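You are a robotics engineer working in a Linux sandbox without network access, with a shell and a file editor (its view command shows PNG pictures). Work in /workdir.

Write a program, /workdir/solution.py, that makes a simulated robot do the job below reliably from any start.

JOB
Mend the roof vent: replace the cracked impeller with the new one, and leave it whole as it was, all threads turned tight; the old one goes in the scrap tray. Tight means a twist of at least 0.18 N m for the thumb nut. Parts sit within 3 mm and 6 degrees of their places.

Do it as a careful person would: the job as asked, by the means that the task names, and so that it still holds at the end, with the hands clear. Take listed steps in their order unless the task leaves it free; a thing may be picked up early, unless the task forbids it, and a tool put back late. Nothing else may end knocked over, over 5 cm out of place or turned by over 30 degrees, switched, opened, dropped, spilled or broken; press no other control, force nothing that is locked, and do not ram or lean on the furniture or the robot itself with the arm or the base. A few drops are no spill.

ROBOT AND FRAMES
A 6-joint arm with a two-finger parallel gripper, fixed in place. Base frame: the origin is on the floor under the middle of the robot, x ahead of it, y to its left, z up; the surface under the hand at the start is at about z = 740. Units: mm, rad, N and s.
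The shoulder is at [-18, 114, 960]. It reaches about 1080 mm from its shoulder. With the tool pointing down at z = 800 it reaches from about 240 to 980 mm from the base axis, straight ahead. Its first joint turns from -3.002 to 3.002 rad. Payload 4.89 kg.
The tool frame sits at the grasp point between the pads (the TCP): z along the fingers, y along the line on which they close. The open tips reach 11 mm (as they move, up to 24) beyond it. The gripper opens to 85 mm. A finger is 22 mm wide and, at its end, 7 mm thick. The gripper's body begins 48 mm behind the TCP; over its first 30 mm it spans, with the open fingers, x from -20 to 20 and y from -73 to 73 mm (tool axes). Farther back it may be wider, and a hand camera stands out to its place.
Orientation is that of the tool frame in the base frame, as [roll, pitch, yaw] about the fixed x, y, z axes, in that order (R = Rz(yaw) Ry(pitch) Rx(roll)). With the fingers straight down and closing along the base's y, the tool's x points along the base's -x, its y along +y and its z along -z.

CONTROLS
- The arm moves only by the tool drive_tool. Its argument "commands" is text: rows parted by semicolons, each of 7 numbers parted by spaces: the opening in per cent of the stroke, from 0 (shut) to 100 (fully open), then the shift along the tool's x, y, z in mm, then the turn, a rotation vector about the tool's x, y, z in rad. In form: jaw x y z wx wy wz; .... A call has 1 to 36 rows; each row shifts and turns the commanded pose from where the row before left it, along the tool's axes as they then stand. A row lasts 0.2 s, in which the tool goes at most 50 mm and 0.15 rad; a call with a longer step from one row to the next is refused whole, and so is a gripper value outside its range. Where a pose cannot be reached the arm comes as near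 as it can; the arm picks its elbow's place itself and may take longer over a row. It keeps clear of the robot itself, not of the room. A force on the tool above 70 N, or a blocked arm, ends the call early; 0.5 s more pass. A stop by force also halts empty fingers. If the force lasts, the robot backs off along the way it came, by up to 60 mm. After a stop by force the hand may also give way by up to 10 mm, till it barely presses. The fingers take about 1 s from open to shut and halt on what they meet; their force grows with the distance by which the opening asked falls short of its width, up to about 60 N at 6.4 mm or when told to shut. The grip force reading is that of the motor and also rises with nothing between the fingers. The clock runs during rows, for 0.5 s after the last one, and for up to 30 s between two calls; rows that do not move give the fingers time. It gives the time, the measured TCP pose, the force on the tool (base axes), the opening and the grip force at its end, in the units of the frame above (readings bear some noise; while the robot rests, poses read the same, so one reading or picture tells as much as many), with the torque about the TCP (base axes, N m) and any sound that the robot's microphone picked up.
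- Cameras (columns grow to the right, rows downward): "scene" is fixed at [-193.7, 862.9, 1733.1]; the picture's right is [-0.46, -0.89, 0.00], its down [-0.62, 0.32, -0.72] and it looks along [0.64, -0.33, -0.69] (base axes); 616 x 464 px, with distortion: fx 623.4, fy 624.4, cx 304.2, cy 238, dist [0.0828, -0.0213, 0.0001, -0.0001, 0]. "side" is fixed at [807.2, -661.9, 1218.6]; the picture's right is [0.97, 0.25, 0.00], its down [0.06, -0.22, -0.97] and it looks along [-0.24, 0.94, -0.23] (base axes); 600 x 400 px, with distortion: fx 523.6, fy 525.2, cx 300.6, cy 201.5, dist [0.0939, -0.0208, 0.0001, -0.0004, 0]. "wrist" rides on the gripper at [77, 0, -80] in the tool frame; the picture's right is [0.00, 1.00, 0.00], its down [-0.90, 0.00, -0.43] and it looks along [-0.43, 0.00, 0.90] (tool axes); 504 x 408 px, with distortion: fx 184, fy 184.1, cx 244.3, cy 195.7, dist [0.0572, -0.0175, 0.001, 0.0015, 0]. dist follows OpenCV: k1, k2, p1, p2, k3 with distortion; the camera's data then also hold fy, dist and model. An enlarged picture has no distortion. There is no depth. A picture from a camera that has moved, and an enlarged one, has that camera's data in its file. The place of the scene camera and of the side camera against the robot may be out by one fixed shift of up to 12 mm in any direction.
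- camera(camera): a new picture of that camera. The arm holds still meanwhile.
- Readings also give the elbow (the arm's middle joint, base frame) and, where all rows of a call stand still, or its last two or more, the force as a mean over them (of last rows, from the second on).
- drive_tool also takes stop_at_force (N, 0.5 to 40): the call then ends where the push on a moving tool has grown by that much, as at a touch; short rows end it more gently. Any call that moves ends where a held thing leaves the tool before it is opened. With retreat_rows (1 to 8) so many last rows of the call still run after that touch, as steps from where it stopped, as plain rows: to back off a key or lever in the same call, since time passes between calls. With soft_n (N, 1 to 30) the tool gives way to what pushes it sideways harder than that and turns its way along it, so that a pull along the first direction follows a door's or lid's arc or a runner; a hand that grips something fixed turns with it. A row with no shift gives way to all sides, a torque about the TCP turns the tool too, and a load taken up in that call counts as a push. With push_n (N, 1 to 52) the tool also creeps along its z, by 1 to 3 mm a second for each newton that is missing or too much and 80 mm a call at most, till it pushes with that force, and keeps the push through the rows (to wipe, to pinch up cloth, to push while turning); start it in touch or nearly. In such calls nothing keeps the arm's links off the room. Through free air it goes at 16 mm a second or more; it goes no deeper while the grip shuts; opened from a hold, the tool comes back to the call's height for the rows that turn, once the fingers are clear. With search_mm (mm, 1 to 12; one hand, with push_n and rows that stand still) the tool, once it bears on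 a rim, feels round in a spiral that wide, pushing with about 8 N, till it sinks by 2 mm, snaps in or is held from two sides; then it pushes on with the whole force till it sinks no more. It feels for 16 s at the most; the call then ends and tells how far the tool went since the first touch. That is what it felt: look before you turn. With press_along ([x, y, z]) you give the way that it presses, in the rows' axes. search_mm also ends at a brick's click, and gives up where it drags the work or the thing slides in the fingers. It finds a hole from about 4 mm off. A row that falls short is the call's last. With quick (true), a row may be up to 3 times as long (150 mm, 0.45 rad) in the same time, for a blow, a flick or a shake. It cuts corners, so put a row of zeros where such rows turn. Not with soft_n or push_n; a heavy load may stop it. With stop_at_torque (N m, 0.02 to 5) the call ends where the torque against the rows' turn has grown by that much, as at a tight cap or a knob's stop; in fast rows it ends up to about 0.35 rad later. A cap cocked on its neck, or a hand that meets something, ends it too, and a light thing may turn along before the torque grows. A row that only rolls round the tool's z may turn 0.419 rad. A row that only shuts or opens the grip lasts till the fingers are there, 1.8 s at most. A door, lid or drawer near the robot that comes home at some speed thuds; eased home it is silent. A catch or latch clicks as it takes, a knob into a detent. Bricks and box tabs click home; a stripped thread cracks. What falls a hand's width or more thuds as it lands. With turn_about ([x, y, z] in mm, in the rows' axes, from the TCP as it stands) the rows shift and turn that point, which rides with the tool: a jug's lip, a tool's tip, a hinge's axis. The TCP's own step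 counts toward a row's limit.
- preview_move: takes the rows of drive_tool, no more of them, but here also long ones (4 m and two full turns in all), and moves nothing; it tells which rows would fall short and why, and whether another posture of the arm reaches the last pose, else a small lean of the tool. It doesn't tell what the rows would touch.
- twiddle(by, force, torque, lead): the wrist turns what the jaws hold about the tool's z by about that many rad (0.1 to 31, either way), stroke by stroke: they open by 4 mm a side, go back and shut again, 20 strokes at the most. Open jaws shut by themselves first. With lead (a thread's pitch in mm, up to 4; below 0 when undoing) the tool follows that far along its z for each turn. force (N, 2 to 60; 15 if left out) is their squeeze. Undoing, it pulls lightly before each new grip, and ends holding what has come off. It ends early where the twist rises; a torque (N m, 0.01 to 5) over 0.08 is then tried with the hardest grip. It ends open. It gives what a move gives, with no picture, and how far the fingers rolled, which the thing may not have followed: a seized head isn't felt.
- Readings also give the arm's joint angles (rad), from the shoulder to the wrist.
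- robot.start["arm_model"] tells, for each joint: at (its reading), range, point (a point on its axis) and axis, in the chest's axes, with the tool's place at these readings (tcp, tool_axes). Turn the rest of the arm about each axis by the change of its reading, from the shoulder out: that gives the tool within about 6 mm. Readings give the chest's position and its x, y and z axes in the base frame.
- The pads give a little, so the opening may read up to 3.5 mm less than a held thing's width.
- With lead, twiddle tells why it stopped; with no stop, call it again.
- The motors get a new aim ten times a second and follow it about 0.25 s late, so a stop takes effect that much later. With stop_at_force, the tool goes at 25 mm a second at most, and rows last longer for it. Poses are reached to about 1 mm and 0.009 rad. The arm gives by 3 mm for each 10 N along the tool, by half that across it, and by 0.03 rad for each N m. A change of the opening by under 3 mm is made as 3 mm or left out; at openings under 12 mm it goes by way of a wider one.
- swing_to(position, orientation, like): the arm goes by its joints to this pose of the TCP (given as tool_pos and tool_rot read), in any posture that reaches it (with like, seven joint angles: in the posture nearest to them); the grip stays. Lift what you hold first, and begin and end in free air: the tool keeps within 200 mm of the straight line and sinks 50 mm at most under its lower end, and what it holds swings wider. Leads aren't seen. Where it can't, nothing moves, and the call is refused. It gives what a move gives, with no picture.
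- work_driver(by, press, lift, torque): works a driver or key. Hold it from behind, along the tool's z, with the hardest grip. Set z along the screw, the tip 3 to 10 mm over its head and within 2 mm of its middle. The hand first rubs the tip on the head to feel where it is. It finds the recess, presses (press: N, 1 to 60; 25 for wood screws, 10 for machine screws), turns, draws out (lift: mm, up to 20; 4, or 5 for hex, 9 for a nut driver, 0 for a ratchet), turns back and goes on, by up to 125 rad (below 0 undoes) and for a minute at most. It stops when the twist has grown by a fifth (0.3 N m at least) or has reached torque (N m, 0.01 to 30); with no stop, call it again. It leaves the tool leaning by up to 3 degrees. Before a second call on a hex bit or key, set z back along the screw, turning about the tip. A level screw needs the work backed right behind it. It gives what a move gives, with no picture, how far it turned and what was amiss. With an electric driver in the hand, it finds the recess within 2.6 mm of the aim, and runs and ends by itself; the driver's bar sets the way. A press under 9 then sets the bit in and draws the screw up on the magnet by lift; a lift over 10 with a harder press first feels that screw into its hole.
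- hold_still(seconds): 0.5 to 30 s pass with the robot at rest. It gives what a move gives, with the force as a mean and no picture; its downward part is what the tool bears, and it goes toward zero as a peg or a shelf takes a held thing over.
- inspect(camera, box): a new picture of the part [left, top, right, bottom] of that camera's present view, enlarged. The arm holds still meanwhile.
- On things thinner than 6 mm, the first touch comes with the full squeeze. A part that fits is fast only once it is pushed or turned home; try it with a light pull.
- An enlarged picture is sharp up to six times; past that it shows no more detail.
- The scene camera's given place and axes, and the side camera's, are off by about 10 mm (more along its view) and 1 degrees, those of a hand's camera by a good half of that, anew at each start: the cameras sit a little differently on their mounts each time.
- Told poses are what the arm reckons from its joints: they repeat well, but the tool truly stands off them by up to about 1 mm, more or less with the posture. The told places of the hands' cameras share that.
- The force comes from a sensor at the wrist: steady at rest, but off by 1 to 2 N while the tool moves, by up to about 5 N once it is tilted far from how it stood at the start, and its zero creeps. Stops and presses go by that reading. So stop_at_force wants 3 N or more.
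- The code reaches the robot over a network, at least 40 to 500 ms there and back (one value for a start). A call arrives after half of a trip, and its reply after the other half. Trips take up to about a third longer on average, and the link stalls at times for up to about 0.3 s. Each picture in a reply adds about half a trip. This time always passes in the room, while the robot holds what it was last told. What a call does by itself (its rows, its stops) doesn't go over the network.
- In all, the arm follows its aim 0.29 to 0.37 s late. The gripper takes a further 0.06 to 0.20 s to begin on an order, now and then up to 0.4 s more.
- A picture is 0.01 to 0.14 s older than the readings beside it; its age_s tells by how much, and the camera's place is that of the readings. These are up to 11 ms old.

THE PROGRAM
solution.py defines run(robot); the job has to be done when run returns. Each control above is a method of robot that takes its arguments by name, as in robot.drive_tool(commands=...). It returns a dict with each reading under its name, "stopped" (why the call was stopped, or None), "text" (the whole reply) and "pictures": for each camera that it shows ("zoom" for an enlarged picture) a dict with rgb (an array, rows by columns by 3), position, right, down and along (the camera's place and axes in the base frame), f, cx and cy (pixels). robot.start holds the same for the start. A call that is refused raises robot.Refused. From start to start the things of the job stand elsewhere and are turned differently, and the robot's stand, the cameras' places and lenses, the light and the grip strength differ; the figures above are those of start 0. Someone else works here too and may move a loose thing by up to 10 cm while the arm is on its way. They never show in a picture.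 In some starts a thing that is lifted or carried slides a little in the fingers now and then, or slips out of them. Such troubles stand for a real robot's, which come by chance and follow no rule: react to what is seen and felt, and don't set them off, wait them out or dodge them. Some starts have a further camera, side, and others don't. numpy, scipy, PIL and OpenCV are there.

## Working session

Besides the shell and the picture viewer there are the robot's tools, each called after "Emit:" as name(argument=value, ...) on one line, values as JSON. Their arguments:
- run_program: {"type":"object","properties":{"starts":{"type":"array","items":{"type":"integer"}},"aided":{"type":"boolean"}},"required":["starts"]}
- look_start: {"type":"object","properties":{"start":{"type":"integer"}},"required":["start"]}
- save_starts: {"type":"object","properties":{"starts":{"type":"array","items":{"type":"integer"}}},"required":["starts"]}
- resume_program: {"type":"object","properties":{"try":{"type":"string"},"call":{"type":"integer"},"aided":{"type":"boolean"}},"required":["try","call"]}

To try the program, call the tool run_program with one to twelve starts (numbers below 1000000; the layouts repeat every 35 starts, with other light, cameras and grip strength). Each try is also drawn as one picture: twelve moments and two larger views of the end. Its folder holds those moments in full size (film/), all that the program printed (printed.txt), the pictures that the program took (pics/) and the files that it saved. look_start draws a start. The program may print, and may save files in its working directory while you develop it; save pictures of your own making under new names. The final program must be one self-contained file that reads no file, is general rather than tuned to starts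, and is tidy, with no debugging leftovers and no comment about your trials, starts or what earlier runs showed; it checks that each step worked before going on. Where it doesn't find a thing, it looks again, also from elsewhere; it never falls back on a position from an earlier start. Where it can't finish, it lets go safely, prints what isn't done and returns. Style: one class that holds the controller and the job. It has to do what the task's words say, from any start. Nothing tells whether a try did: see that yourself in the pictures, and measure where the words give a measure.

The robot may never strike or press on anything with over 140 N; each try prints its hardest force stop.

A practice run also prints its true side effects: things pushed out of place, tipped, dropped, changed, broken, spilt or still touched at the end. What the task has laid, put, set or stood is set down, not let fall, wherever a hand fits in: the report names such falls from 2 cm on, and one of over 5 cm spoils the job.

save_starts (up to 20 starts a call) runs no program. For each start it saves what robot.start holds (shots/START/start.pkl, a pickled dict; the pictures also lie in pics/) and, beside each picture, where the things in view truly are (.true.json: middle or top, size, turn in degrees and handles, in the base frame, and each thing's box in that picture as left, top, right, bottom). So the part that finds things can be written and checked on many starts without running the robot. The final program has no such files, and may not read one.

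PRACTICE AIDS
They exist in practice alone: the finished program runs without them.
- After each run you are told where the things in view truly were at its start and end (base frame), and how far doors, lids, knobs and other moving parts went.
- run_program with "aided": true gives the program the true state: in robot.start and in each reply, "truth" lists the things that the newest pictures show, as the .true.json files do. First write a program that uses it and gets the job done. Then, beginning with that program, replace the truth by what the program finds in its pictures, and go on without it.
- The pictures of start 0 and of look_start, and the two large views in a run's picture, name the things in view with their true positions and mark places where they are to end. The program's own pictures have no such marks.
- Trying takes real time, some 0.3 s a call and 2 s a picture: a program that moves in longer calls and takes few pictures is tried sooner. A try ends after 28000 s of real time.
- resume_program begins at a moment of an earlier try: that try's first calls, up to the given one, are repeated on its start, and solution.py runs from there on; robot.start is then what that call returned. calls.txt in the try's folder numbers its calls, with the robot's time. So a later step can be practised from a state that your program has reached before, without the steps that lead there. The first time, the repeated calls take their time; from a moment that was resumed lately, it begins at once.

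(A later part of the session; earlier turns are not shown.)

View /workdir/runs/049_start241/film.png

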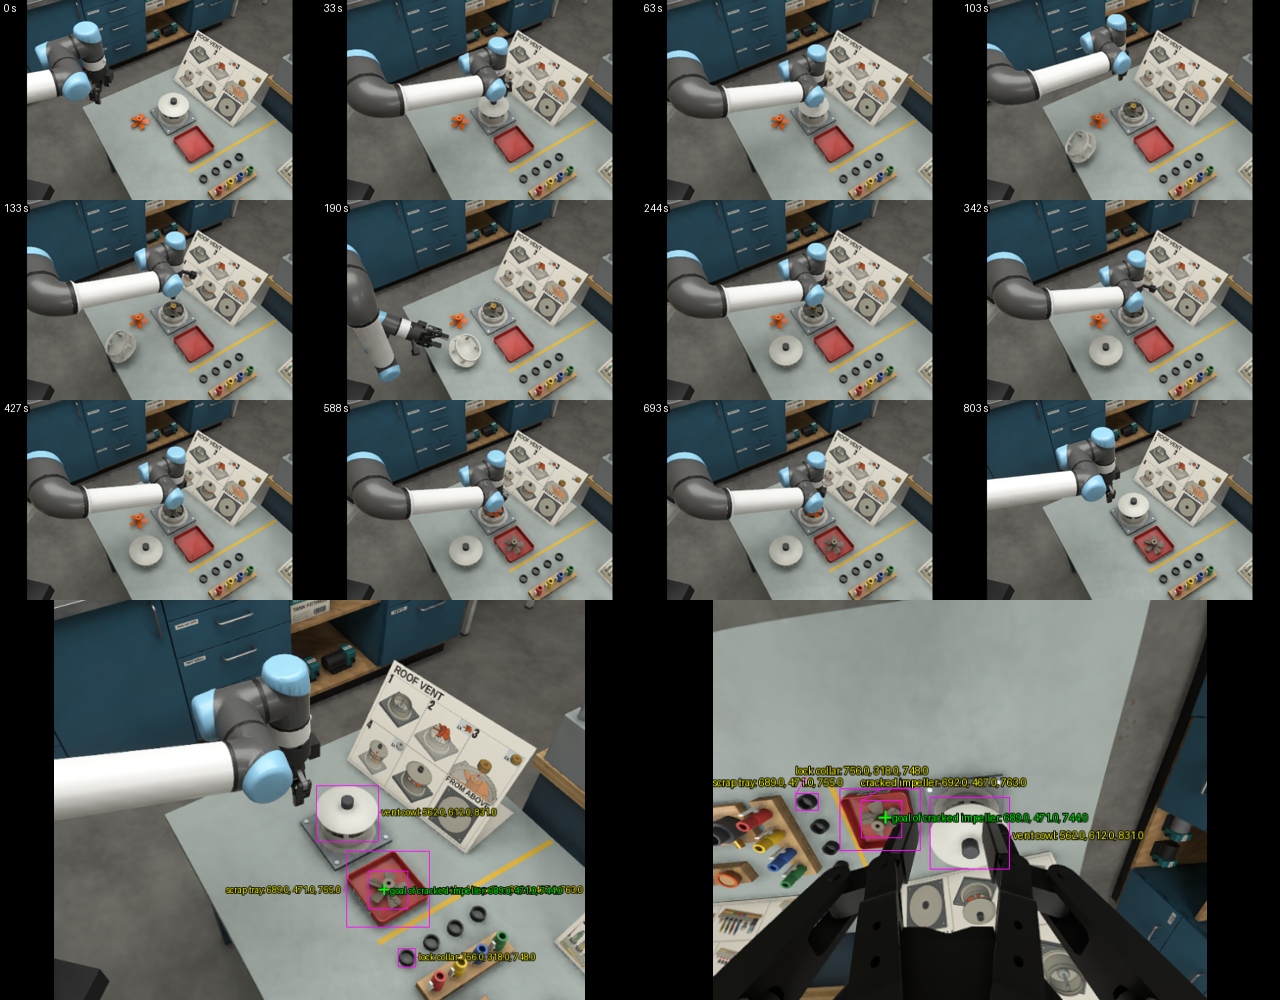

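```bash
cd /workdir && cp dev/main.py solution.py && python -m py_compile solution.py && wc -l solution.py && grep -n "open(\|import \|imwrite\|truth\|pickle" solution.py; awk 'length>100' solution.py | wc -l; sed -n 1,420p solution.py
```

```text
1469 solution.py
6:from collections import namedtuple
7:from itertools import chain, product
8:from types import SimpleNamespace
10:import cv2
11:import numpy as np
12:from numpy.linalg import inv, norm
13:from scipy.optimize import least_squares
14:from scipy.spatial.transform import Rotation
0
"""Mend the roof vent: cowl off, nut off, impellers swapped, nut tight, cowl snapped on.

Lengths are in mm, angles in rad, poses are 4 x 4 matrices in the base frame. A part's own
frame sits in the middle of its top face, with z up along its axis.
"""
from collections import namedtuple
from itertools import chain, product
from types import SimpleNamespace

import cv2
import numpy as np
from numpy.linalg import inv, norm
from scipy.optimize import least_squares
from scipy.spatial.transform import Rotation

# radius and height: the whole part. waist: its width where it is gripped. gape: the opening with
# which the fingers come down. bite: how far their tips reach down it. play: how far waist and bite
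# may be off. rings: its circular edges as (radius, height, the half that shows). skirt: what
# stands out below. hues: its colour in degrees, or None for dull. offset: how far from its axis it
# is gripped.
Part = namedtuple("Part", "name radius height waist gape bite play rings skirt hues offset",
                  defaults=[0])
BORE = ((5.3, 0, "all"), (4.3, -1.1, "far"))
BORED_TOP = BORE + ((13, 0, "all"), (14, -1.1, "near"))
KNOB = ((13.1, 0, "all"), (14.9, -2.2, "far"), (14.9, -21.4, "near"))
RED, ORANGE, BRASS, GLARING_BRASS = (-20, 9), (9, 30), (31, 65), (50, 65)
COWL = Part("cowl", 74, 85, 30, 46, 19, 3.5, KNOB, "rim", None)
OLD = Part("cracked impeller", 47, 38, 28, 44, 16, 3.5, BORED_TOP, "blades", None)
NEW = Part("new impeller", 47, 38, 28, 44, 16, 3.5, BORED_TOP, "blades", ORANGE)
NUT = Part("thumb nut", 14, 13, 28, 44, 11, 3.5, BORED_TOP + ((14, -12.5, "near"),), None, BRASS)
# The nut as it may lie after a fall. Its underside has no chamfer. On its edge or sunk in the
# housing, its frame sits in its middle, with y along the line on which the fingers are to close.
UPTURNED_NUT = NUT._replace(rings=BORE + ((13.85, 0, "all"), (14, -12, "near")))
EDGEWISE_NUT = NUT._replace(waist=13, gape=25, bite=-4, play=6, rings=())
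SUNKEN_NUT = NUT._replace(waist=20, gape=36, bite=3, play=11, rings=())
# The cowl on its head stands on its knob or leans on knob and hat, with its foot ring on top. It
# is taken by that ring's wall, and then clasped between ring and hat to be turned over.
FOOT_RING = ((57, 0, "all"), (61, 0, "all"), (57, -13, "far"), (61, -12, "near"))
UPTURNED_COWL = COWL._replace(waist=4, bite=11, skirt=None, offset=59,
                              rings=FOOT_RING + ((74, -45.7, "all"),))
CLASPED_COWL = COWL._replace(waist=55, gape=76, play=8, rings=())
COWL_RIM, COWL_LEAN = -36.4, 0.53
BLADE_GAP = 2 * np.pi / 5
BLADE_ROOT, BLADE_TIP, BLADE_LEVEL, BLADE_TWIST = (14, 8.7), (46, 16.8), -28.3, 0.394
TASKS = {OLD: "scrap the cracked impeller", NEW: "fit the new impeller",
         NUT: "screw the thumb nut tight", COWL: "snap the cowl on"}

# Heights over the bench: the top of each part in its place, and the vent's own features.
SEAT = {COWL: 133, NUT: 87, OLD: 74, NEW: 74}
SPINDLE_TIP, THREAD_START, HOUSING_TOP = 84, 81.3, 60
HOUSING_RADIUS, HOUSING_BORE, BLADE_FOOT = 66, 52, 39
TRAY_SIDE, TRAY_RIM, TRAY_FLOOR = 140, 30, 4
PLACARD_GAP, PLACARD_SLOPE = 105, 0.3  # it stands behind the vent and leans away
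PITCH = 1.25
TIGHT = 0.32  # N m
PUSH_LIMIT = 52  # N

STROKE = 85
SWING = 2.7  # the wrist's roll to either side of its middle
MIN_STRETCH, MAX_STRETCH = 220, 808  # from shoulder to wrist, short of the elbow's ends
TOOL_DOWN = np.diag([-1.0, 1.0, -1.0, 1.0])
UP = np.array([0.0, 0.0, 1.0])
HEADROOM, ROOM = 13, 12  # the gaps wanted under a load and beside the hand
LOOKOUT = 200  # the TCP's height over the bench for a look from above
CELL = 4
COMPASS = np.arange(32) * np.pi / 16
ATTEMPTS = 9


def pose_of(position=(0, 0, 0), turn=(0, 0, 0)):
    """The pose with this position and rotation vector."""
    pose = np.eye(4)
    pose[:3, :3] = Rotation.from_rotvec(turn).as_matrix()
    pose[:3, 3] = position
    return pose


def raised(pose, height):
    return pose_of(height * UP) @ pose


def apply(pose, points):
    return points @ pose[:3, :3].T + pose[:3, 3]


def wrap(angle, period=2 * np.pi):
    return (angle + period / 2) % period - period / 2


def tilt_and_yaw(pose):
    """Splits a rotation into a yaw and the level rotation vector that tilts it afterwards."""
    axis = np.cross(UP, pose[:3, 2])
    tilt = axis * np.arctan2(norm(axis), pose[2, 2]) / max(norm(axis), 1e-9)
    level = pose_of(turn=-tilt) @ pose
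    return tilt, np.arctan2(level[1, 0], level[0, 0])


def tilt_of(pose):
    return norm(tilt_and_yaw(pose)[0])


def yaw_of(pose):
    return tilt_and_yaw(pose)[1]


def tip_reach(width):
    """How far the fingertips stand beyond the TCP at this opening."""
    return np.interp(width, (0, 28, 40, 60, 85), (24, 23.5, 22.3, 19, 11))


def hand_points(opening):
    """Points through the fingers, the gap between them, the gripper's body and its camera."""
    half = opening / 2
    sections = ((11, half + 7, 23), (10, half + 14, 16), (11, half + 14, -2), (14, half + 30, -19),
                (20, half + 42, -45), (20, 72, -72), (42, 45, -85), (45, 45, -160), (65, 65, -240))
    return np.array([(x * wide, y * long, z) for wide, long, z in sections
                     for x in np.linspace(-1, 1, 5) for y in np.linspace(-1, 1, 11)]
                    + [(x, y, -58) for x in (60, 80, 100) for y in (-20, 0, 20)])


def arc(radius, height, angles):
    """Points and tangents of a level circle."""
    cos, sin, zero = np.cos(angles), np.sin(angles), np.zeros_like(angles)
    return np.c_[radius * cos, radius * sin, height + zero], np.c_[-sin, cos, zero]


def on_its_head(lean):
    """The upturned cowl's pose, tipped toward x about the edge of its knob."""
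    return pose_of(turn=(0, lean, 0)) @ pose_of((-14, 0, COWL.height))


def line(start, end, count):
    """Points and tangents of a straight edge, short of its corners."""
    start, span = np.asarray(start, float), np.subtract(end, start)
    shares = np.linspace(0.2, 0.8, count)[:, None]
    return start + shares * span, np.tile(span / norm(span), (count, 1))


def project(view, points):
    seen = apply(inv(view.pose), points)
    flat = seen[..., :2] / np.maximum(seen[..., 2:], 1)
    square = np.minimum((flat ** 2).sum(-1, keepdims=True), 4)
    return flat * (1 + view.dist[0] * square + view.dist[1] * square ** 2) * view.f + view.centre


def sample(image, pixels):
    """The image at a two-dimensional array of pixels."""
    return cv2.remap(image, pixels.astype(np.float32), None, cv2.INTER_LINEAR)


def extents(pixels):
    """How far the pixels reach in each direction of the compass."""
    return (pixels @ np.array([np.cos(COMPASS), np.sin(COMPASS)])).max(0)


def ring_mean(image, inner, outer):
    """The mean of a top view between these distances from each of its points."""
    offsets = CELL * np.arange(-(outer // CELL), outer // CELL + 1)
    distance = np.hypot(*np.meshgrid(offsets, offsets))
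    ring = (distance >= inner) & (distance < outer)
    return cv2.filter2D(image.astype(np.float32), -1, ring / ring.sum())


def has_hue(rgb, hues, saturation=0.33):
    hsv = cv2.cvtColor(rgb.astype(np.float32) / 255, cv2.COLOR_RGB2HSV)
    hue = wrap(hsv[..., 0], 360)
    return (hue > hues[0]) & (hue <= hues[1]) & (hsv[..., 1] > saturation) & (hsv[..., 2] > 0.12)


def is_brass(rgb):
    return has_hue(rgb, BRASS, 0.5) | has_hue(rgb, GLARING_BRASS, 0.15) & (rgb.max(2) > 235)


class VentRepair:
    """The arm's controller, its eyes and the job.

    A step that fails raises RuntimeError, or LookupError if its part is not to be had.
    """

    def __init__(self, robot):
        self.robot = robot
        self.troubles = RuntimeError, robot.Refused
        self.read(robot.start)
        self.aim = self.tool.copy()  # the commanded pose
        self.opening = 100.0
        self.arm_axis = np.add(robot.start["chest position"], robot.start["arm_model"]["point"][0])
        self.mount = np.eye(4)  # the wrist camera's true pose in its told one
        self.lenses = {name: self.view_of(name, picture)
                       for name, picture in robot.start["pictures"].items()}
        self.told_mount = inv(self.tool) @ self.lenses["wrist"].told
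        self.bench = 740.0
        self.vent = None  # the spindle's axis, at the height of the bench
        self.tray = None
        self.where = {}  # each part's last known pose
        self.shape = {part: part for part in SEAT}  # each part as it lies
        self.held = None
        self.grip = None  # the held part's pose in the tool frame
        self.floor = None  # map of the free bench
        self.blade_yaw = None
        self.placed = set()  # parts that the hand has put in their final places
        self.checked = set()  # those that have since been seen there
        self.fallen = set()  # parts whose pose is only a guess
        self.snags = []  # where the fingertips have met something
        self.idle_twist = self.twist

    # ---- Arm ----

    def read(self, reply):
        self.reply = reply
        self.tool = pose_of(reply["tool_pos"],
                            Rotation.from_euler("xyz", reply["tool_rot"]).as_rotvec())
        self.width = reply["width"]
        self.thrust = reply["wrist_force"][2]
        self.twist = reply["torque"][2]

    def follow(self, path, **guard):
        """Runs through the poses, one a row. Returns whether it was stopped on the way."""
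        for first in range(0, len(path), 36):
            poses = [self.aim] + path[first:first + 36]
            rows = []
            for before, after in zip(poses, poses[1:]):
                step = inv(before) @ after
                row = [self.opening, *step[:3, 3], *Rotation.from_matrix(step[:3, :3]).as_rotvec()]
                rows.append(" ".join(f"{value:.5f}" for value in row))
            self.read(self.robot.drive_tool(commands="; ".join(rows), **guard))
            self.aim = poses[-1].copy()
            stopped = self.reply["stopped"] or ""
            if "row's line" in stopped:
                way = np.linspace(poses[0][:3, 3], poses[-1][:3, 3], 500)
                self.aim[:3, 3] = way[norm(way - self.tool[:3, 3], axis=1).argmin()]
            elif stopped or "out of reach" in self.reply["text"]:
                self.aim = self.tool.copy()
            if self.held and self.width < self.shape[self.held].waist / 4:
                part, self.held = self.held, None
                self.where[part] = self.landing(part, self.tool @ self.grip)
                self.fallen.add(part)
                raise RuntimeError(f"the {part.name} slipped out of the fingers")
            if stopped:
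                return True
        return False

    def rest(self):
        self.follow([self.aim] * 3)

    def jaws(self, width):
        self.opening = 100 * width / STROKE
        self.follow([self.aim])

    def facing(self, position):
        """The heading of the arm's plane with the wrist over this position."""
        x, y = (position - self.arm_axis)[:2]
        return np.arctan2(y, x) - np.arcsin(134 / max(np.hypot(x, y), 200))

    def stretch(self, pose):
        """The distance from the shoulder to the first wrist joint at this tool pose."""
        wrist = pose[:3, 3] - 242 * pose[:3, 2]
        facing = self.facing(wrist)
        ahead = np.array([np.cos(facing), np.sin(facing), 0])
        lean = np.arctan2(pose[:3, 2] @ ahead, -pose[2, 2])
        wrist -= self.arm_axis
        return np.hypot(wrist @ ahead - 100 * np.cos(lean), wrist[2] - 100 * np.sin(lean))

    def within_reach(self, pose):
        """The pose, leaning outward about the TCP as far as it takes to reach it."""
        facing = self.facing(pose[:3, 3])
        for lean in np.arange(0, 0.8, 0.02):
            leaning = pose_of(turn=lean * np.array([np.sin(facing), -np.cos(facing), 0])) @ pose
            leaning[:3, 3] = pose[:3, 3]
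            if self.stretch(leaning) <= MAX_STRETCH:
                return leaning
        raise RuntimeError("a place is out of reach")

    def pointing_down(self, position, roll=0.0, lean=0.0):
        """The tool at this position, its camera toward the robot unless it is rolled."""
        heading = self.facing(position) + roll
        return pose_of(position, heading * UP) @ pose_of(turn=(0, -lean, 0)) @ TOOL_DOWN

    def roll_of(self, pose):
        return wrap(yaw_of(pose @ TOOL_DOWN) - self.facing(pose[:3, 3]))

    def leg(self, start, end):
        """Poses from start to end, eased in and out, with the wrist inside its range."""
        ends = np.array([[*pose[:3, 3], *tilt_and_yaw(pose @ TOOL_DOWN)[0],
                          self.facing(pose[:3, 3]) + self.roll_of(pose)] for pose in (start, end)])
        span = ends[1] - ends[0]
        rows = max(norm(span[:3]) / 36, (norm(span[3:6]) + abs(span[6])) / 0.11)
        shares = np.linspace(0, 1, int(rows) + 2)[1:]
        shares -= 0.3 * np.sin(2 * np.pi * shares) / (2 * np.pi)
        return [pose_of(state[:3], state[3:6]) @ pose_of(turn=state[6] * UP) @ TOOL_DOWN
                for state in ends[0] + shares[:, None] * span]

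    def move(self, *stations):
        """Goes through free air by way of the stations and comes to rest at the last."""
        path = [self.aim]
        for station in stations:
            path += self.leg(path[-1], station) + [station]
        goal, path = path[-1], path[1:]
        for tolerance in (1.4, 1.4, 3):
            if self.follow(path + [goal]) and (self.held or "left" not in self.reply["stopped"]):
                raise RuntimeError("the arm was stopped: " + self.reply["stopped"])
            miss = inv(goal) @ self.tool
            turn = Rotation.from_matrix(miss[:3, :3]).as_rotvec()
            if norm(miss[:3, 3]) < tolerance and norm(turn) < 0.01 * tolerance:
                self.aim = goal @ pose_of(0.2 * miss[:3, 3], 0.2 * turn)
                return
            if norm(self.reply["wrist_force"]) > 10:
                raise RuntimeError("the hand met something on its way")
            self.rest()
            self.aim = self.tool.copy()
            path = self.leg(self.aim, goal) + [goal]
        raise RuntimeError("the arm did not get to its goal")

    def travel_height(self):
        """The TCP's height at which the hand and its load pass over everything."""
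        tops = [pose[2, 3] + self.shape[part].offset * norm(pose[2, :2])
                for part, pose in self.where.items() if part != self.held]
        top = max(tops + [self.bench + (SPINDLE_TIP if self.where else SEAT[COWL])])
        hang = self.tool[2, 3] - self.underside() if self.held else tip_reach(0)
        return top + hang + HEADROOM

    def open_way(self, goal):
        """Whether the hand, raised a little, has room all the way to the goal."""
        start = raised(self.aim, HEADROOM)
        return self.has_room([start, *self.leg(start, goal)], self.width)

    def travel(self, goal):
        """Goes up, across and down to the goal; straight there if it lies above or below."""
        stations = []
        if norm(goal[:2, 3] - self.aim[:2, 3]) > (5 if self.held else 20):
            height = self.travel_height()
            if self.held == NUT and self.open_way(goal):
                height = min(height, self.aim[2, 3] + HEADROOM)
            stations = [raised(pose, height - pose[2, 3]) for pose in (self.aim, goal)
                        if pose[2, 3] < height - 1]
        self.move(*map(self.within_reach, stations + [goal]))

    def feel(self, shift, step=1.5):
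        """Shifts the hand slowly until it touches something. Returns whether it did."""
        shares = np.linspace(0, 1, int(norm(shift) / step) + 2)[1:]
        return self.follow([pose_of(share * shift) @ self.aim for share in shares], stop_at_force=4)

    def nudge(self, height):
        """Aims higher or lower, whatever the hand bears on, and reads the force at rest."""
        shares = np.linspace(0, 1, int(abs(height) / 2) + 2)[1:]
        self.follow([raised(self.aim, share * height) for share in (*shares, 1, 1)])

    def spin(self, angle, step, pitch=0.0, axis=None, **guard):
        """Turns the hand anticlockwise, seen from above, about its own axis or the one given."""
        axis = self.aim @ TOOL_DOWN if axis is None else axis
        offset = inv(axis) @ self.aim
        angles = np.linspace(0, angle, int(abs(angle) / step) + 2)[1:]
        return self.follow([axis @ pose_of(pitch * a / (2 * np.pi) * UP, a * UP) @ offset
                            for a in angles], **guard)

    # ---- Pictures ----

    def view_of(self, camera, picture):
        told = np.eye(4)
        told[:3] = np.array([picture[key] for key in ("right", "down", "along", "position")]).T
        return SimpleNamespace(
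            camera=camera, rgb=np.ascontiguousarray(picture["rgb"]), told=told,
            pose=told @ self.mount if camera == "wrist" else told,
            f=np.array([picture["f"], picture.get("fy", picture["f"])]),
            centre=np.array([picture["cx"], picture["cy"]]), dist=picture.get("dist", (0, 0)))

    def look(self, camera="wrist"):
        return self.view_of(camera, self.robot.camera(camera=camera)["pictures"][camera])

    def zoom(self, camera, point, radius):
        """An enlarged view of the ball with this radius about the point, with its edges."""
        lens = self.lenses[camera]
        if camera == "wrist":
            lens.pose = self.tool @ self.told_mount @ self.mount
        size = np.array(lens.rgb.shape[1::-1])
        depth = max(apply(inv(lens.pose), point)[2], radius)
        half = size / 2 * np.clip(2 * lens.f[1] * radius / depth / size[1], 1 / 7, 1)
        middle = np.clip(project(lens, point), half, size - half)
        box = [int(round(value)) for value in (*(middle - half), *(middle + half))]
        view = self.view_of(camera, self.robot.inspect(camera=camera, box=box)["pictures"]["zoom"])
        return self.with_edges(view)

    @staticmethod
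    def with_edges(view):
        """Adds the colour structure tensor, as (xx, yy, xy), and the level of its noise."""
        smooth = cv2.GaussianBlur(16 * np.sqrt(view.rgb.astype(np.float32)), (0, 0), 1.2)
        dx, dy = (cv2.Sobel(smooth, cv2.CV_32F, *order) / 8 for order in ((1, 0), (0, 1)))
        view.tensor = np.dstack([(dx * dx).sum(2), (dy * dy).sum(2), (dx * dy).sum(2)])
        view.noise = 2.5 * np.median(view.tensor[..., :2].sum(2)) + 0.2
        xx, yy, xy = cv2.split(view.tensor)
        field = np.dstack([xx - yy, 2 * xy]) / (xx + yy + 4 * view.noise)[..., None]
        view.field = cv2.GaussianBlur(field.astype(np.float32), (0, 0), 2)
        return view

    def in_sight(self, view, points):
        """Which of the points are in the picture and not behind the gripper."""
        pixels = project(view, points)
        shown = ((pixels > 3) & (pixels < np.array(view.rgb.shape[1::-1]) - 4)).all(-1)
        if view.camera != "wrist":
            return shown
        eye = apply(inv(self.tool), view.pose[:3, 3])
        rays = apply(inv(self.tool), points) - eye
        for plane in (13, 0, -13):
            share = (plane - eye[0]) / np.minimum(rays[..., 0], -1e-6)
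            aside = abs(eye[1] + share * rays[..., 1]) - self.width / 2
            behind = tip_reach(self.width) + 2 - eye[2] - share * rays[..., 2]
            shown &= ~((share < 1) & (behind > 0) & ((aside > -0.7) | (behind > 50))
                       & (aside < 16 + 1.3 * behind))
        return shown

    def top_view(self, view, centre, height, reach):
        """Grid points on a level square, their colours in the view, and which of them show."""
        steps = np.arange(-reach, reach + 1, CELL, dtype=float)
        points = np.dstack([*np.meshgrid(centre[0] + steps, centre[1] + steps),
                            np.full((len(steps),) * 2, height)])
        return points, sample(view.rgb, project(view, points)), self.in_sight(view, points)

    # ---- Fitting a part's edges to a picture ----

    @staticmethod
    def core_edges(part, eye):
```

```bash
cd /workdir && sed -n 420,940p solution.py
```

```text
    def core_edges(part, eye):
        """Points and tangents of the edges of the gripped cylinder, seen from the eye."""
        toward, distance = np.arctan2(eye[1], eye[0]), np.hypot(eye[0], eye[1])
        edges = []
        for radius, height, half in part.rings:
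            near = np.arccos(min(radius / distance, 1))
            span = {"all": (0, 6.15), "near": (-0.9 * near, 0.9 * near),
                    "far": (near, 2 * np.pi - near)}[half]
            if span[1] > span[0]:
                count = int((span[1] - span[0]) * np.sqrt(radius) * 2) + 2
                edges.append(arc(radius, height, toward + np.linspace(*span, count)))
        radius = part.waist / 2
        if distance > 2 * radius and not part.offset:
            flanks = toward + np.arccos(radius / distance) * np.array([-1, 1])
            edges += [line(top, top - part.bite * UP, 6) for top in arc(radius, -1, flanks)[0]]
        return edges

    @staticmethod
    def outer_edges(part, eye):
        """The same for the cowl's rim or an impeller's blades."""
        if not part.skirt:
            return []
        if part.skirt == "rim":
            return [arc(part.radius, COWL_RIM, np.arange(0, 6.28, 0.07))]
        corners = np.array([(r, side * w, 0) for (r, w), side in
                            ((BLADE_ROOT, -1), (BLADE_TIP, -1), (BLADE_TIP, 1), (BLADE_ROOT, 1))])
        edges = []
        for angle in np.arange(5) * BLADE_GAP:
            blade = pose_of(BLADE_LEVEL * UP, angle * UP) @ pose_of(turn=(BLADE_TWIST, 0, 0))
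            outline = apply(blade, corners)
            edges += [line(start, end, 8) for start, end in zip(outline, outline[1:])]
        points, tangents = map(np.vstack, zip(*edges))
        to_hub_top = (eye - points) * (-points[:, 2:] / (eye[2] - points[:, 2:]))
        shown = np.all([norm((points + share * to_hub_top)[:, :2], axis=1) > part.waist / 2 + 1
                        for share in (0.25, 0.5, 0.75, 1)], axis=0)
        return [(points[shown], tangents[shown])]

    def outline(self, view, part, pose, core=True, outer=True):
        """The visible edge points of a part at this pose, with their pixels and normals."""
        eye = apply(inv(pose), view.pose[:3, 3])
        edges = (self.core_edges(part, eye) if core else []) + (
            self.outer_edges(part, eye) if outer else [])
        points, tangents = map(np.vstack, zip(*edges))
        shown = self.in_sight(view, apply(pose, points))
        points, tangents = points[shown], tangents[shown]
        pixels = project(view, apply(pose, points))
        along = project(view, apply(pose, points + 0.1 * tangents)) - pixels
        normals = along[:, ::-1] * (1, -1) / (norm(along, axis=1, keepdims=True) + 1e-9)
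        return points, pixels, normals

    @staticmethod
    def snap(view, pixels, normals, window):
        """The way along each normal to the nearest clear edge; nan where there is none."""
        if not len(pixels):
            return np.zeros(0)
        offsets = np.arange(-window - 1, window + 1.1, 0.5)
        tensor = sample(view.tensor, pixels[:, None] + offsets[:, None] * normals[:, None])
        x, y = normals.T
        across = np.einsum("nkc,cn->nk", tensor, [x * x, y * y, 2 * x * y])
        left, middle, right = across[:, :-2], across[:, 1:-1], across[:, 2:]
        peak = ((middle > left) & (middle >= right) & (middle > view.noise)
                & (middle > 0.7 * tensor[:, 1:-1, :2].sum(2)))
        exact = offsets[1:-1] + 0.25 * (right - left) / np.maximum(2 * middle - left - right, 1e-9)
        merit = peak * middle / (middle + 4 * view.noise) / (1 + (offsets[1:-1] / window) ** 2)
        best = np.arange(len(pixels)), merit.argmax(1)
        return np.where(peak[best], exact[best], np.nan)

    def refine(self, view, part, pose, windows, outer):
        """Draws the pose onto the picture's edges. Returns it with its matches and quality."""
        free = np.array([1, 1, outer and part.skirt == "blades"])  # a round outline tells no yaw
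        for window in windows:
            points, pixels, normals = self.outline(view, part, pose, outer=outer)
            offsets = self.snap(view, pixels, normals, window)
            good = np.isfinite(offsets)
            if good.sum() < 30:
                return None
            points, normals = points[good], normals[good]
            pixels = pixels[good] + offsets[good, None] * normals

            def misfit(change):
                moved = apply(pose @ pose_of(change[:3], change[3:] * free), points)
                return np.r_[((project(view, moved) - pixels) * normals).sum(1),
                             change * (0.02, 0.02, 0.02, 2, 2, 2)]

            solution = least_squares(misfit, np.zeros(6), loss="cauchy", f_scale=window / 3,
                                     x_scale="jac", max_nfev=12)
            pose = pose @ pose_of(solution.x[:3], solution.x[3:] * free)
        tolerance = max(1.4, 0.3 * view.f[0] / norm(pose[:3, 3] - view.pose[:3, 3]))
        quality = (abs(solution.fun[:-6]) < tolerance).sum() / len(good)
        return SimpleNamespace(model=part, pose=pose, quality=quality, view=view,
                               points=points, pixels=pixels, normals=normals)

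    def placings(self, view, part, guess):
        """The likeliest poses of the part's core anywhere in the picture, near the guess's."""
        field = view.field[::2, ::2].copy()
        eye, found = view.pose[:3, 3], []
        for scale, *tilt in product((0.86, 0.93, 1, 1.07, 1.15), (-0.3, 0, 0.3), (-0.3, 0, 0.3)):
            pose = guess @ pose_of(turn=(*tilt, 0))
            pose[:3, 3] = eye + scale * (guess[:3, 3] - eye)
            _, pixels, normals = self.outline(view, part, pose, outer=False)
            if len(pixels) < 40:
                continue
            corner = pixels.min(0)
            cells = np.rint((pixels - corner) / 2).astype(int)
            stencil = np.zeros((*(cells.max(0)[::-1] + 1), 2), np.float32)
            x, y = normals.T
            np.add.at(stencil, (cells[:, 1], cells[:, 0]), np.c_[x * x - y * y, 2 * x * y])
            scores = cv2.matchTemplate(field, stencil, cv2.TM_CCORR) / len(pixels)
            depth = apply(inv(view.pose), pose[:3, 3])[2]
            for _ in range(3):
                _, score, _, best = cv2.minMaxLoc(scores)
                shift = view.pose[:3, :2] @ ((2 * np.array(best) - corner) * depth / view.f)
                if self.colour_suits(view, part, pose_of(shift) @ pose):
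                    found.append((score, pose_of(shift) @ pose))
                    break
                cv2.circle(scores, best, max(stencil.shape) // 2, 0, -1)
        return [pose for _, pose in sorted(found, key=lambda entry: -entry[0])[:5]]

    def headstands(self, view, guess):
        """The likeliest poses near the guess of the cowl on its head, level or leaning."""
        field, found = cv2.GaussianBlur(view.field, (0, 0), 2), []
        shifts = np.array([[(x, y, 0)] for x, y in product(range(-45, 46, 3), repeat=2)])
        for lean, heading in ((0, 0), *product([COWL_LEAN], COMPASS)):
            pose = pose_of(self.bench * UP, heading * UP) @ on_its_head(lean)
            pose[:2, 3] = guess[:2, 3]
            points, _, normals = self.outline(view, UPTURNED_COWL, pose)
            if len(points) > 100:
                x, y = normals.T
                edges = sample(field, project(view, apply(pose, points) + shifts))
                scores = (edges * np.c_[x * x - y * y, 2 * x * y]).mean((1, 2))
                found.append((scores.max(), pose_of(shifts[scores.argmax(), 0]) @ pose))
        return [pose for _, pose in sorted(found, key=lambda entry: -entry[0])[:3]]

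    def with_blades_placed(self, view, part, pose):
        """The pose, turned and tilted about the hub's top to where the blades' edges fit best."""
        def fitting(turned):
            _, pixels, normals = self.outline(view, part, turned, core=False)
            x, y = normals.T
            field = sample(view.field, pixels[None])[0] if len(pixels) else np.zeros((0, 2))
            return (field * np.c_[x * x - y * y, 2 * x * y]).sum()

        tilts = np.linspace(-0.16, 0.16, 5)
        yaws = np.linspace(-BLADE_GAP / 2, BLADE_GAP / 2, 18, endpoint=False)
        return max((pose @ pose_of(turn=(x, y, 0)) @ pose_of(turn=yaw * UP)
                    for x, y, yaw in product(tilts, tilts, yaws)), key=fitting)

    def colour_suits(self, view, part, pose):
        """Whether the part's core has its colour; the top may glare, the wall may mirror."""
        def colours(radius, height, spread):
            points = arc(radius, height, np.arctan2(y, x) + np.linspace(-spread, spread, 12))[0]
            return sample(view.rgb, project(view, apply(pose, points))[None])

        x, y, _ = apply(inv(pose), view.pose[:3, 3])
        top, wall = colours(9, 0, 3), colours(part.waist / 2, -5, 0.7)
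        vivid = has_hue(np.hstack([top, wall]), (RED[0], BRASS[1]), 0.5).mean()
        if not part.hues:
            return max(vivid, is_brass(top).mean()) <= 0.4
        glare = (has_hue(top, (RED[0], BRASS[1]), 0.2) & (top.max(2) > 215)).mean()
        top_suits = has_hue(top, part.hues, 0.1) | (top.min(2) > 225)
        return (max(vivid, glare) > 0.4
                and max(top_suits.mean(), has_hue(wall, part.hues).mean()) > 0.5)

    def match(self, view, part, guess):
        """The best fit of the part in an enlarged view, or None if it does not show."""
        if part == UPTURNED_COWL:
            poses, windows = self.headstands(view, guess), (12, 9, 5, 3, 2)
        else:
            poses, windows = self.placings(view, part, guess), (5, 3, 2)
        fits = []
        for pose in poses:
            fit = self.refine(view, part, pose, windows, outer=False)
            if fit and part.skirt:
                pose = fit.pose if part == COWL else self.with_blades_placed(view, part, fit.pose)
                fit = self.refine(view, part, pose, (9, 5, 3, 2), outer=True)
            if fit and self.colour_suits(view, part, fit.pose):
                fits.append(fit)
                if fit.quality > 0.8:
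                    break
        best = max(fits, key=lambda fit: fit.quality, default=None)
        return best if best and best.quality > 0.55 else None

    def close_up(self, part, guess, slack, camera="wrist"):
        """An enlarged view of all within the slack of the guessed pose, without moving."""
        return self.zoom(camera, apply(guess, -0.4 * part.height * UP), part.radius + slack)

    def sight(self, part, guess, slack):
        return self.recognise(self.close_up(part, guess, slack), part, guess)

    def recognise(self, view, part, guess):
        """The part's fit in the view; the nut's or the cowl's may be that of its underside."""
        fit = self.match(view, part, guess)
        if part == COWL and not fit and self.vent is not None:
            upturned = self.match(view, UPTURNED_COWL, guess)
            if upturned and self.off_axis(upturned.pose) > 100:
                return upturned
        if part == NUT:
            upturned = self.match(view, UPTURNED_NUT, guess)
            if upturned and (not fit or upturned.quality > fit.quality + 0.05):
                return upturned
        return fit

    # ---- Fitting the nut's silhouette, however it lies ----

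    @staticmethod
    def silhouette(view, guess):
        """The extents of the view's largest brass patch that may be the nut, or None."""
        brass = is_brass(cv2.blur(view.rgb, (3, 3))).astype(np.uint8)
        brass = cv2.morphologyEx(brass, cv2.MORPH_OPEN, np.ones((3, 3)))
        count, labels = cv2.connectedComponents(cv2.dilate(brass, np.ones((9, 9))))
        scale = view.f[0] / norm(guess[:3, 3] - view.pose[:3, 3])
        patches = [np.argwhere(labels * brass == label)[:, ::-1] for label in range(1, count)]
        for patch in sorted(patches, key=len, reverse=True):
            reach = extents(patch)
            if 12 < (reach + np.roll(reach, len(COMPASS) // 2)).max() / scale < 48:
                return reach
        return None

    @staticmethod
    def cylinder(outlines, guess):
        """The nut's middle and axis from (view, extents) pairs. Some of it may be hidden."""
        def misfit(values):
            points = apply(pose_of(values[:3], (*values[3:], 0)), rims)
            excess = np.concatenate([(extents(project(view, points)) - reach) / view.f[0]
                                     * norm(guess - view.pose[:3, 3]) for view, reach in outlines])
            return np.where(excess > 0, np.log1p(2 * abs(excess)) / 2, excess)

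        rims = np.vstack([arc(NUT.radius, side * NUT.height / 2, COMPASS)[0] for side in (-1, 1)])
        tilts = [(0.1, 0.1), *arc(1.3, 0, COMPASS[::4])[0][:, :2]]
        best = min((least_squares(misfit, (*guess, *tilt), loss="soft_l1", f_scale=0.5,
                                  x_scale=(1, 1, 1, 0.1, 0.1)) for tilt in tilts),
                   key=lambda solution: solution.cost)
        axis = pose_of(turn=(*best.x[3:], 0))[:3, 2]
        return best.x[:3], axis * np.copysign(1, axis[2]), np.median(abs(best.fun))

    # ---- Finding things ----

    def in_bounds(self, part, points):
        """Which points are in reach, and by the part's last place or the vent but not behind it."""
        distance = norm((points - self.arm_axis)[..., :2], axis=-1)
        in_reach = (distance > 280) & (distance < 1050)
        if self.vent is None:
            return in_reach
        offsets = apply(inv(self.vent_frame()), points)
        near = norm(offsets[..., :2], axis=-1) < 356 + part.radius
        near &= offsets[..., 0] < (220 if part == NEW else 130)
        if part in self.where:
            near |= norm((points - self.where[part][:3, 3])[..., :2], axis=-1) < 125
        return in_reach & near

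    def vent_frame(self):
        """The vent's place, with x pointing away from the arm."""
        x, y = (self.vent - self.arm_axis)[:2]
        return pose_of(self.vent, np.arctan2(y, x) * UP)

    def blobs(self, view, part):
        """Poses at which the view's colours suggest the part, the likeliest first."""
        centre, reach, height = (self.arm_axis, 1100, SEAT[COWL]) if self.vent is None else (
            self.vent, 500, part.height)
        height += self.bench
        points, rgb, shown = self.top_view(view, centre, height - min(0.4 * part.height, 9), reach)
        grey = rgb.mean(2) + 5
        if part.hues:
            mask = has_hue(rgb, part.hues)
        elif part == COWL:  # as pale as the bench, but warmer
            red, green, _ = cv2.split(cv2.GaussianBlur(rgb.astype(np.float32), (0, 0), 1) + 5)
            usual = shown & (norm((points - centre)[..., :2], axis=2) < 0.55 * reach)
            mask = ((red / green > 1.03 * np.median((red / green)[usual]))
                    & (grey > 0.7 * np.median(grey[usual])))
        else:
            mask = (grey < 0.8 * ring_mean(grey, 70, 120)) & ~has_hue(rgb, (-180, 180))
        score = (ring_mean(mask & shown, 0, 0.9 * part.radius)
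                 - ring_mean(mask & shown, 1.4 * part.radius, 2.5 * part.radius))
        if part == COWL:
            hat = self.top_view(view, centre, height + COWL_RIM + 4, reach)[1].mean(2) + 5
            bright = ring_mean(hat, 46, 66)
            spread = np.sqrt(abs(ring_mean(hat ** 2, 46, 66) - bright ** 2))
            knob = (bright - ring_mean(np.where(shown, grey, 255), 0, 11) - 2 * spread) / bright
            score = np.maximum(knob, score) if COWL in self.fallen else knob
        score = cv2.GaussianBlur(score * shown * self.in_bounds(part, points), (0, 0), 1)
        guesses = []
        while len(guesses) < 4 and score.max() > 0.15:
            cell = cv2.minMaxLoc(score)[3]
            guesses.append(pose_of((*points[cell[::-1]][:2], height)))
            cv2.circle(score, cell, (part.radius + 20) // CELL, 0, -1)
        return guesses

    def lookouts(self):
        """Yields views of the work place: the fixed camera's and the hand's from many sides."""
        if self.vent is None:
            yield self.look("scene")
            start = self.facing(self.tool[:3, 3])
            places = [self.arm_axis * (1, 1, 0) + (600 * np.cos(a), 600 * np.sin(a), 0)
                      for a in start + np.array([0.2, 0.7, -0.3, 1.2, -0.8])]
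            stations = [(place + (self.bench + 320) * UP, 0) for place in places]
        else:
            stations = [(apply(self.vent_frame(), np.array([ahead, left, LOOKOUT])), roll)
                        for ahead, left, roll in ((-90, 0, 0), (0, 130, 0), (0, -130, 0),
                                                  (-10, 0, SWING), (-220, 150, 0), (-220, -150, 0))]
        for position, roll in stations:
            self.travel(self.pointing_down(position, roll))
            yield self.look()
        yield self.look("scene")

    def search(self, part):
        """Yields rough poses of the part, looking from one place after another."""
        for view in self.lookouts():
            guesses = self.blobs(view, part)
            if part in self.where:
                guesses.append(pose_of(self.vent + SEAT[part] * UP))
                guesses.sort(key=lambda guess: norm(guess[:2, 3] - self.where[part][:2, 3]))
            for guess in guesses:
                close_up = self.close_up(part, guess, 25, view.camera)
                fit = self.recognise(close_up, part, guess)
                if fit and self.in_bounds(part, fit.pose[:3, 3]):
                    yield fit.pose
                elif part == NUT and self.silhouette(close_up, guess) is not None:
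                    yield guess

    def plausible(self, part, pose):
        """Whether the part could lie there: on the bench, or on the vent if it is close to it."""
        highest = SEAT[part] + 25 if self.off_axis(pose) < part.radius + 85 else part.height + 40
        return (self.in_bounds(part, pose[:3, 3]) and tilt_of(pose) < 0.8
                and part.height / 2 - 5 < pose[2, 3] - self.bench < highest)

    def scout(self, part, guess):
        """Checks a rough guess from high above and feels its way down to a closer look."""
        if not self.in_bounds(part, guess[:3, 3]):
            return None
        self.travel(self.pointing_down((*guess[:2, 3], self.bench + LOOKOUT)) @ pose_of((60, 0, 0)))
        view, pose = self.close_up(part, guess, 45), None
        fit = self.recognise(view, part, guess)
        if fit and self.plausible(part, fit.pose) and not (part == NUT and self.sunken(fit.pose)):
            self.shape[part] = fit.model
            pose = self.examine(part, fit.pose) if self.descend(part, fit.pose) else None
        if pose is None and part == NUT:
            pose = self.trace_nut(view, guess)
        return pose

    def descend(self, part, pose):
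        """Feels its way down to hover over the part. Returns whether the way was free."""
        hover = self.hover(part, pose)
        self.travel(raised(hover, max(self.aim[2, 3] - hover[2, 3], 0)))
        if self.feel(hover[:3, 3] - self.aim[:3, 3], 5):
            self.rise()
            return False
        return True

    def trace_nut(self, view, guess):
        """Measures the nut by its silhouettes, in this view and from three sides."""
        reach = self.silhouette(view, guess)
        if reach is None:
            return None
        right, down, left, up = reach[::len(COMPASS) // 4]
        pixel = np.array([right - left, down - up]) / 2
        eye, ray = view.pose[:3, 3], view.pose[:3, :3] @ (*(pixel - view.centre) / view.f, 1)
        guess = pose_of(eye + ray * (self.bench + HOUSING_TOP / 2 - eye[2]) / ray[2])
        ahead, aside, _ = apply(inv(self.vent_frame()), guess[:3, 3])
        station = apply(self.vent_frame(), np.array([min(ahead, PLACARD_GAP - 60), aside, 130]))
        outlines = [(view, reach)]
        for roll in (-2, 0, 2):
            self.travel(self.pointing_down(station, roll))
            view = self.close_up(NUT, guess, 45)
            outlines.append((view, self.silhouette(view, guess)))
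        outlines = [outline for outline in outlines if outline[1] is not None]
        middle, axis, misfit = self.cylinder(outlines, guess[:3, 3])
        if len(outlines) < 3 or misfit > 1.2 or not self.plausible(NUT, pose_of(middle)):
            return None
        if self.sunken(pose_of(middle)) and self.fitted() and middle[2] < self.bench + BLADE_FOOT:
            raise LookupError("the thumb nut lies under the blades")
        self.shape[NUT], pose = self.lying(middle, axis)
        self.jaws(self.shape[NUT].gape)
        if not self.descend(NUT, pose):
            return None
        exact = self.examine(NUT, pose) if self.shape[NUT].rings else None
        return pose if exact is None else exact

    def lying(self, middle, axis):
        """The shape and the pose by which to take the nut with this middle and axis."""
        if self.sunken(pose_of(middle)) and (axis[2] > 0.6 or not self.fitted()):
            x, y, z = middle - self.vent
            inward = min(np.hypot(x, y), 34)  # this leaves the fingers room by the wall
            return SUNKEN_NUT, pose_of(self.vent, np.arctan2(y, x) * UP) @ pose_of((inward, 0, z))
        if axis[2] > 0.75:
            tilt = np.cross(UP, axis) * np.arccos(axis[2]) / norm(axis[:2])
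            return NUT, pose_of(middle + axis * NUT.height / 2, tilt)
        axis = axis * np.copysign(1, axis @ self.where[NUT][:3, 1])
        return EDGEWISE_NUT, (pose_of(middle, np.arctan2(-axis[0], axis[1]) * UP)
                              @ pose_of(turn=(np.clip(axis[2], -0.44, 0.44), 0, 0)))

    def examine(self, part, guess):
        """Brings the hand over the guess and measures the part there. None if it isn't there."""
        for _ in range(3):
            self.travel(self.hover(part, guess))
            fit = self.sight(part, guess, 16)
            if not fit or not self.plausible(part, fit.pose):
                return None
            if part == NUT and self.off_axis(fit.pose) > 5 and fit.quality < 0.7:
                return None  # it may lie askew
            self.shape[part] = fit.model
            pose = self.supported(part, fit)
            shift, guess = norm(pose[:3, 3] - guess[:3, 3]), pose
            if shift < 10:
                return guess
        return None

    def supported(self, part, fit):
        """The fit's pose. The small nut's distance is taken from what it stands on."""
        if part != NUT or tilt_of(fit.pose) > 0.12:
            return fit.pose
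        ray = fit.pose[:3, 3] - fit.view.pose[:3, 3]
        line_of_sight = fit.pose[:3, 3] + np.arange(-6, 6, 0.1)[:, None] * ray / norm(ray)
        for miss in (norm((line_of_sight - self.vent)[:, :2], axis=1),
                     abs(line_of_sight[:, 2] - self.bench - part.height)):
            if miss.min() < 1.2:
                return pose_of(line_of_sight[miss.argmin()])
        return fit.pose

    def find(self, part):
        """Measures the part where it was last, or else searches; the hand ends over it."""
        self.jaws(part.gape)
        last, pose = self.where.get(part), None
        if last is not None and part not in self.fallen and self.shape[part].rings:
            pose = self.examine(part, last)
        guesses = chain([] if last is None else [last], self.search(part), self.search(part))
        while pose is None:
            self.shape[part], guess = part, next(guesses, None)
            if guess is None:
                raise LookupError(f"the {part.name} is nowhere to be seen")
            pose = self.scout(part, guess)
        if part == COWL:
            pose = pose @ pose_of(turn=(yaw_of(last) - yaw_of(pose)) * UP)
        self.where[part] = pose
        self.fallen.discard(part)
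        return pose

    def spot_tray(self, view):
        """Notes the tray's pose on the bench if the view shows it. Returns whether it does."""
        red, shown = True, True
        for height in (0, TRAY_RIM):
            points, rgb, visible = self.top_view(view, self.vent, self.bench + height, 440)
            if self.held and view.camera == "wrist":
                load = apply(self.tool @ self.grip, BLADE_LEVEL * UP) - view.pose[:3, 3]
                rays = points - view.pose[:3, 3]
                passing = norm(np.cross(rays, load), axis=2) / norm(rays, axis=2)
                visible &= passing > self.held.radius
            red, shown = red & has_hue(rgb, RED), shown & visible
        votes = (np.where(red, 1, -0.5) * shown).astype(np.float32)
        x, y = np.meshgrid(*[np.arange(-120, 121, CELL)] * 2)
        found = []
        for yaw in np.arange(0, np.pi / 2, 0.05):
            edge = np.maximum(abs(x * np.cos(yaw) + y * np.sin(yaw)),
                              abs(y * np.cos(yaw) - x * np.sin(yaw))) - TRAY_SIDE / 2
            stencil = (edge < 0) * 1.0 - ((edge > 0) & (edge < 14))
            _, score, _, cell = cv2.minMaxLoc(cv2.filter2D(votes, -1, stencil))
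            found.append((score / (edge < 0).sum(), cell[::-1], yaw))
        score, cell, yaw = max(found)
        if score > 0.3:
            self.tray = pose_of((*points[cell][:2], self.bench), yaw * UP)
        return score > 0.3

    def find_tray(self):
        if not self.spot_tray(self.look()) and not any(map(self.spot_tray, self.lookouts())):
            raise RuntimeError("the scrap tray is nowhere to be seen")

    def stand_back(self):
        self.travel(self.pointing_down(apply(self.vent_frame(), np.array([-150, 0, 280]))))

    def survey(self, part):
        """Maps how much bare bench there is about each point, once this part is picked up."""
        self.stand_back()
        view = self.look()
        self.spot_tray(view)
        points, rgb, shown = self.top_view(view, self.vent, self.bench, 480)
        tone = cv2.GaussianBlur(np.log(rgb.astype(np.float32) + 10), (0, 0), 1.3)
        plain = shown & (np.hypot(*np.gradient(tone, axis=(0, 1))).max(2) < 0.022)
        _, labels = cv2.connectedComponents(plain.astype(np.uint8), connectivity=4)
        near = plain & (norm(points - self.vent, axis=2) < 280)
        bare = labels == np.bincount(labels[near], minlength=2)[1:].argmax() + 1
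        if part == NUT and self.parked(part, self.where[part]):
            bare |= norm(points - self.where[part][:3, 3], axis=2) < 3 * part.radius
        self.floor = points, CELL * cv2.distanceTransform(bare.astype(np.uint8), cv2.DIST_L2, 5)

    def clear_spots(self, part):
        """The points of the bench with room for the part and the hand, those near it first."""
        points, room = self.floor
        distance = norm((points - self.arm_axis)[..., :2], axis=2)
        handy = (distance > 380) & (distance < 860) & self.in_bounds(part, points)
        free = handy & (room >= part.radius + 12)
        if not free.any():
            raise RuntimeError(f"there is no room to put the {part.name} down")
        way = norm((points - self.where[part][:3, 3])[..., :2], axis=2)
        merit = np.minimum(room, part.radius + 45) - 0.05 * way
        return points[free][np.argsort(-merit[free])]

    def block_spot(self, spot, radius):
        points, room = self.floor
        self.floor = points, np.minimum(room, norm(points - spot, axis=2) - radius)

    # ---- Measuring the vent and the wrist camera ----

    def adjust(self, fits, top=None):
        """Solves for the camera's mount and the knob's place; top is its height, if felt."""
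        def misfit(values):
            mount, errors = pose_of(values[:3], values[3:6]), []
            for fit in fits:
                fit.view.pose = fit.view.told @ mount
                pixels = project(fit.view, fit.points @ levelled[id(fit)].T + values[6:])
                errors.append(((pixels - fit.pixels) * fit.normals).sum(1))
            errors = np.concatenate(errors)
            return np.r_[errors / np.sqrt(1 + abs(errors)), values[:3] / 10, values[3:6] * 50,
                         0 if top is None else 100 * (values[8] - top)]

        levelled = {id(fit): pose_of(turn=yaw_of(fit.pose) * UP)[:3, :3] for fit in fits}
        solution = least_squares(misfit, np.r_[np.zeros(6), fits[0].pose[:3, 3]], x_scale="jac")
        if np.median(abs(solution.fun)) > 0.8:
            raise RuntimeError("the views of the cowl do not agree")
        self.mount = pose_of(solution.x[:3], solution.x[3:6])
        return solution.x[6:]

    def find_vent(self):
        for rough in self.search(COWL):
```

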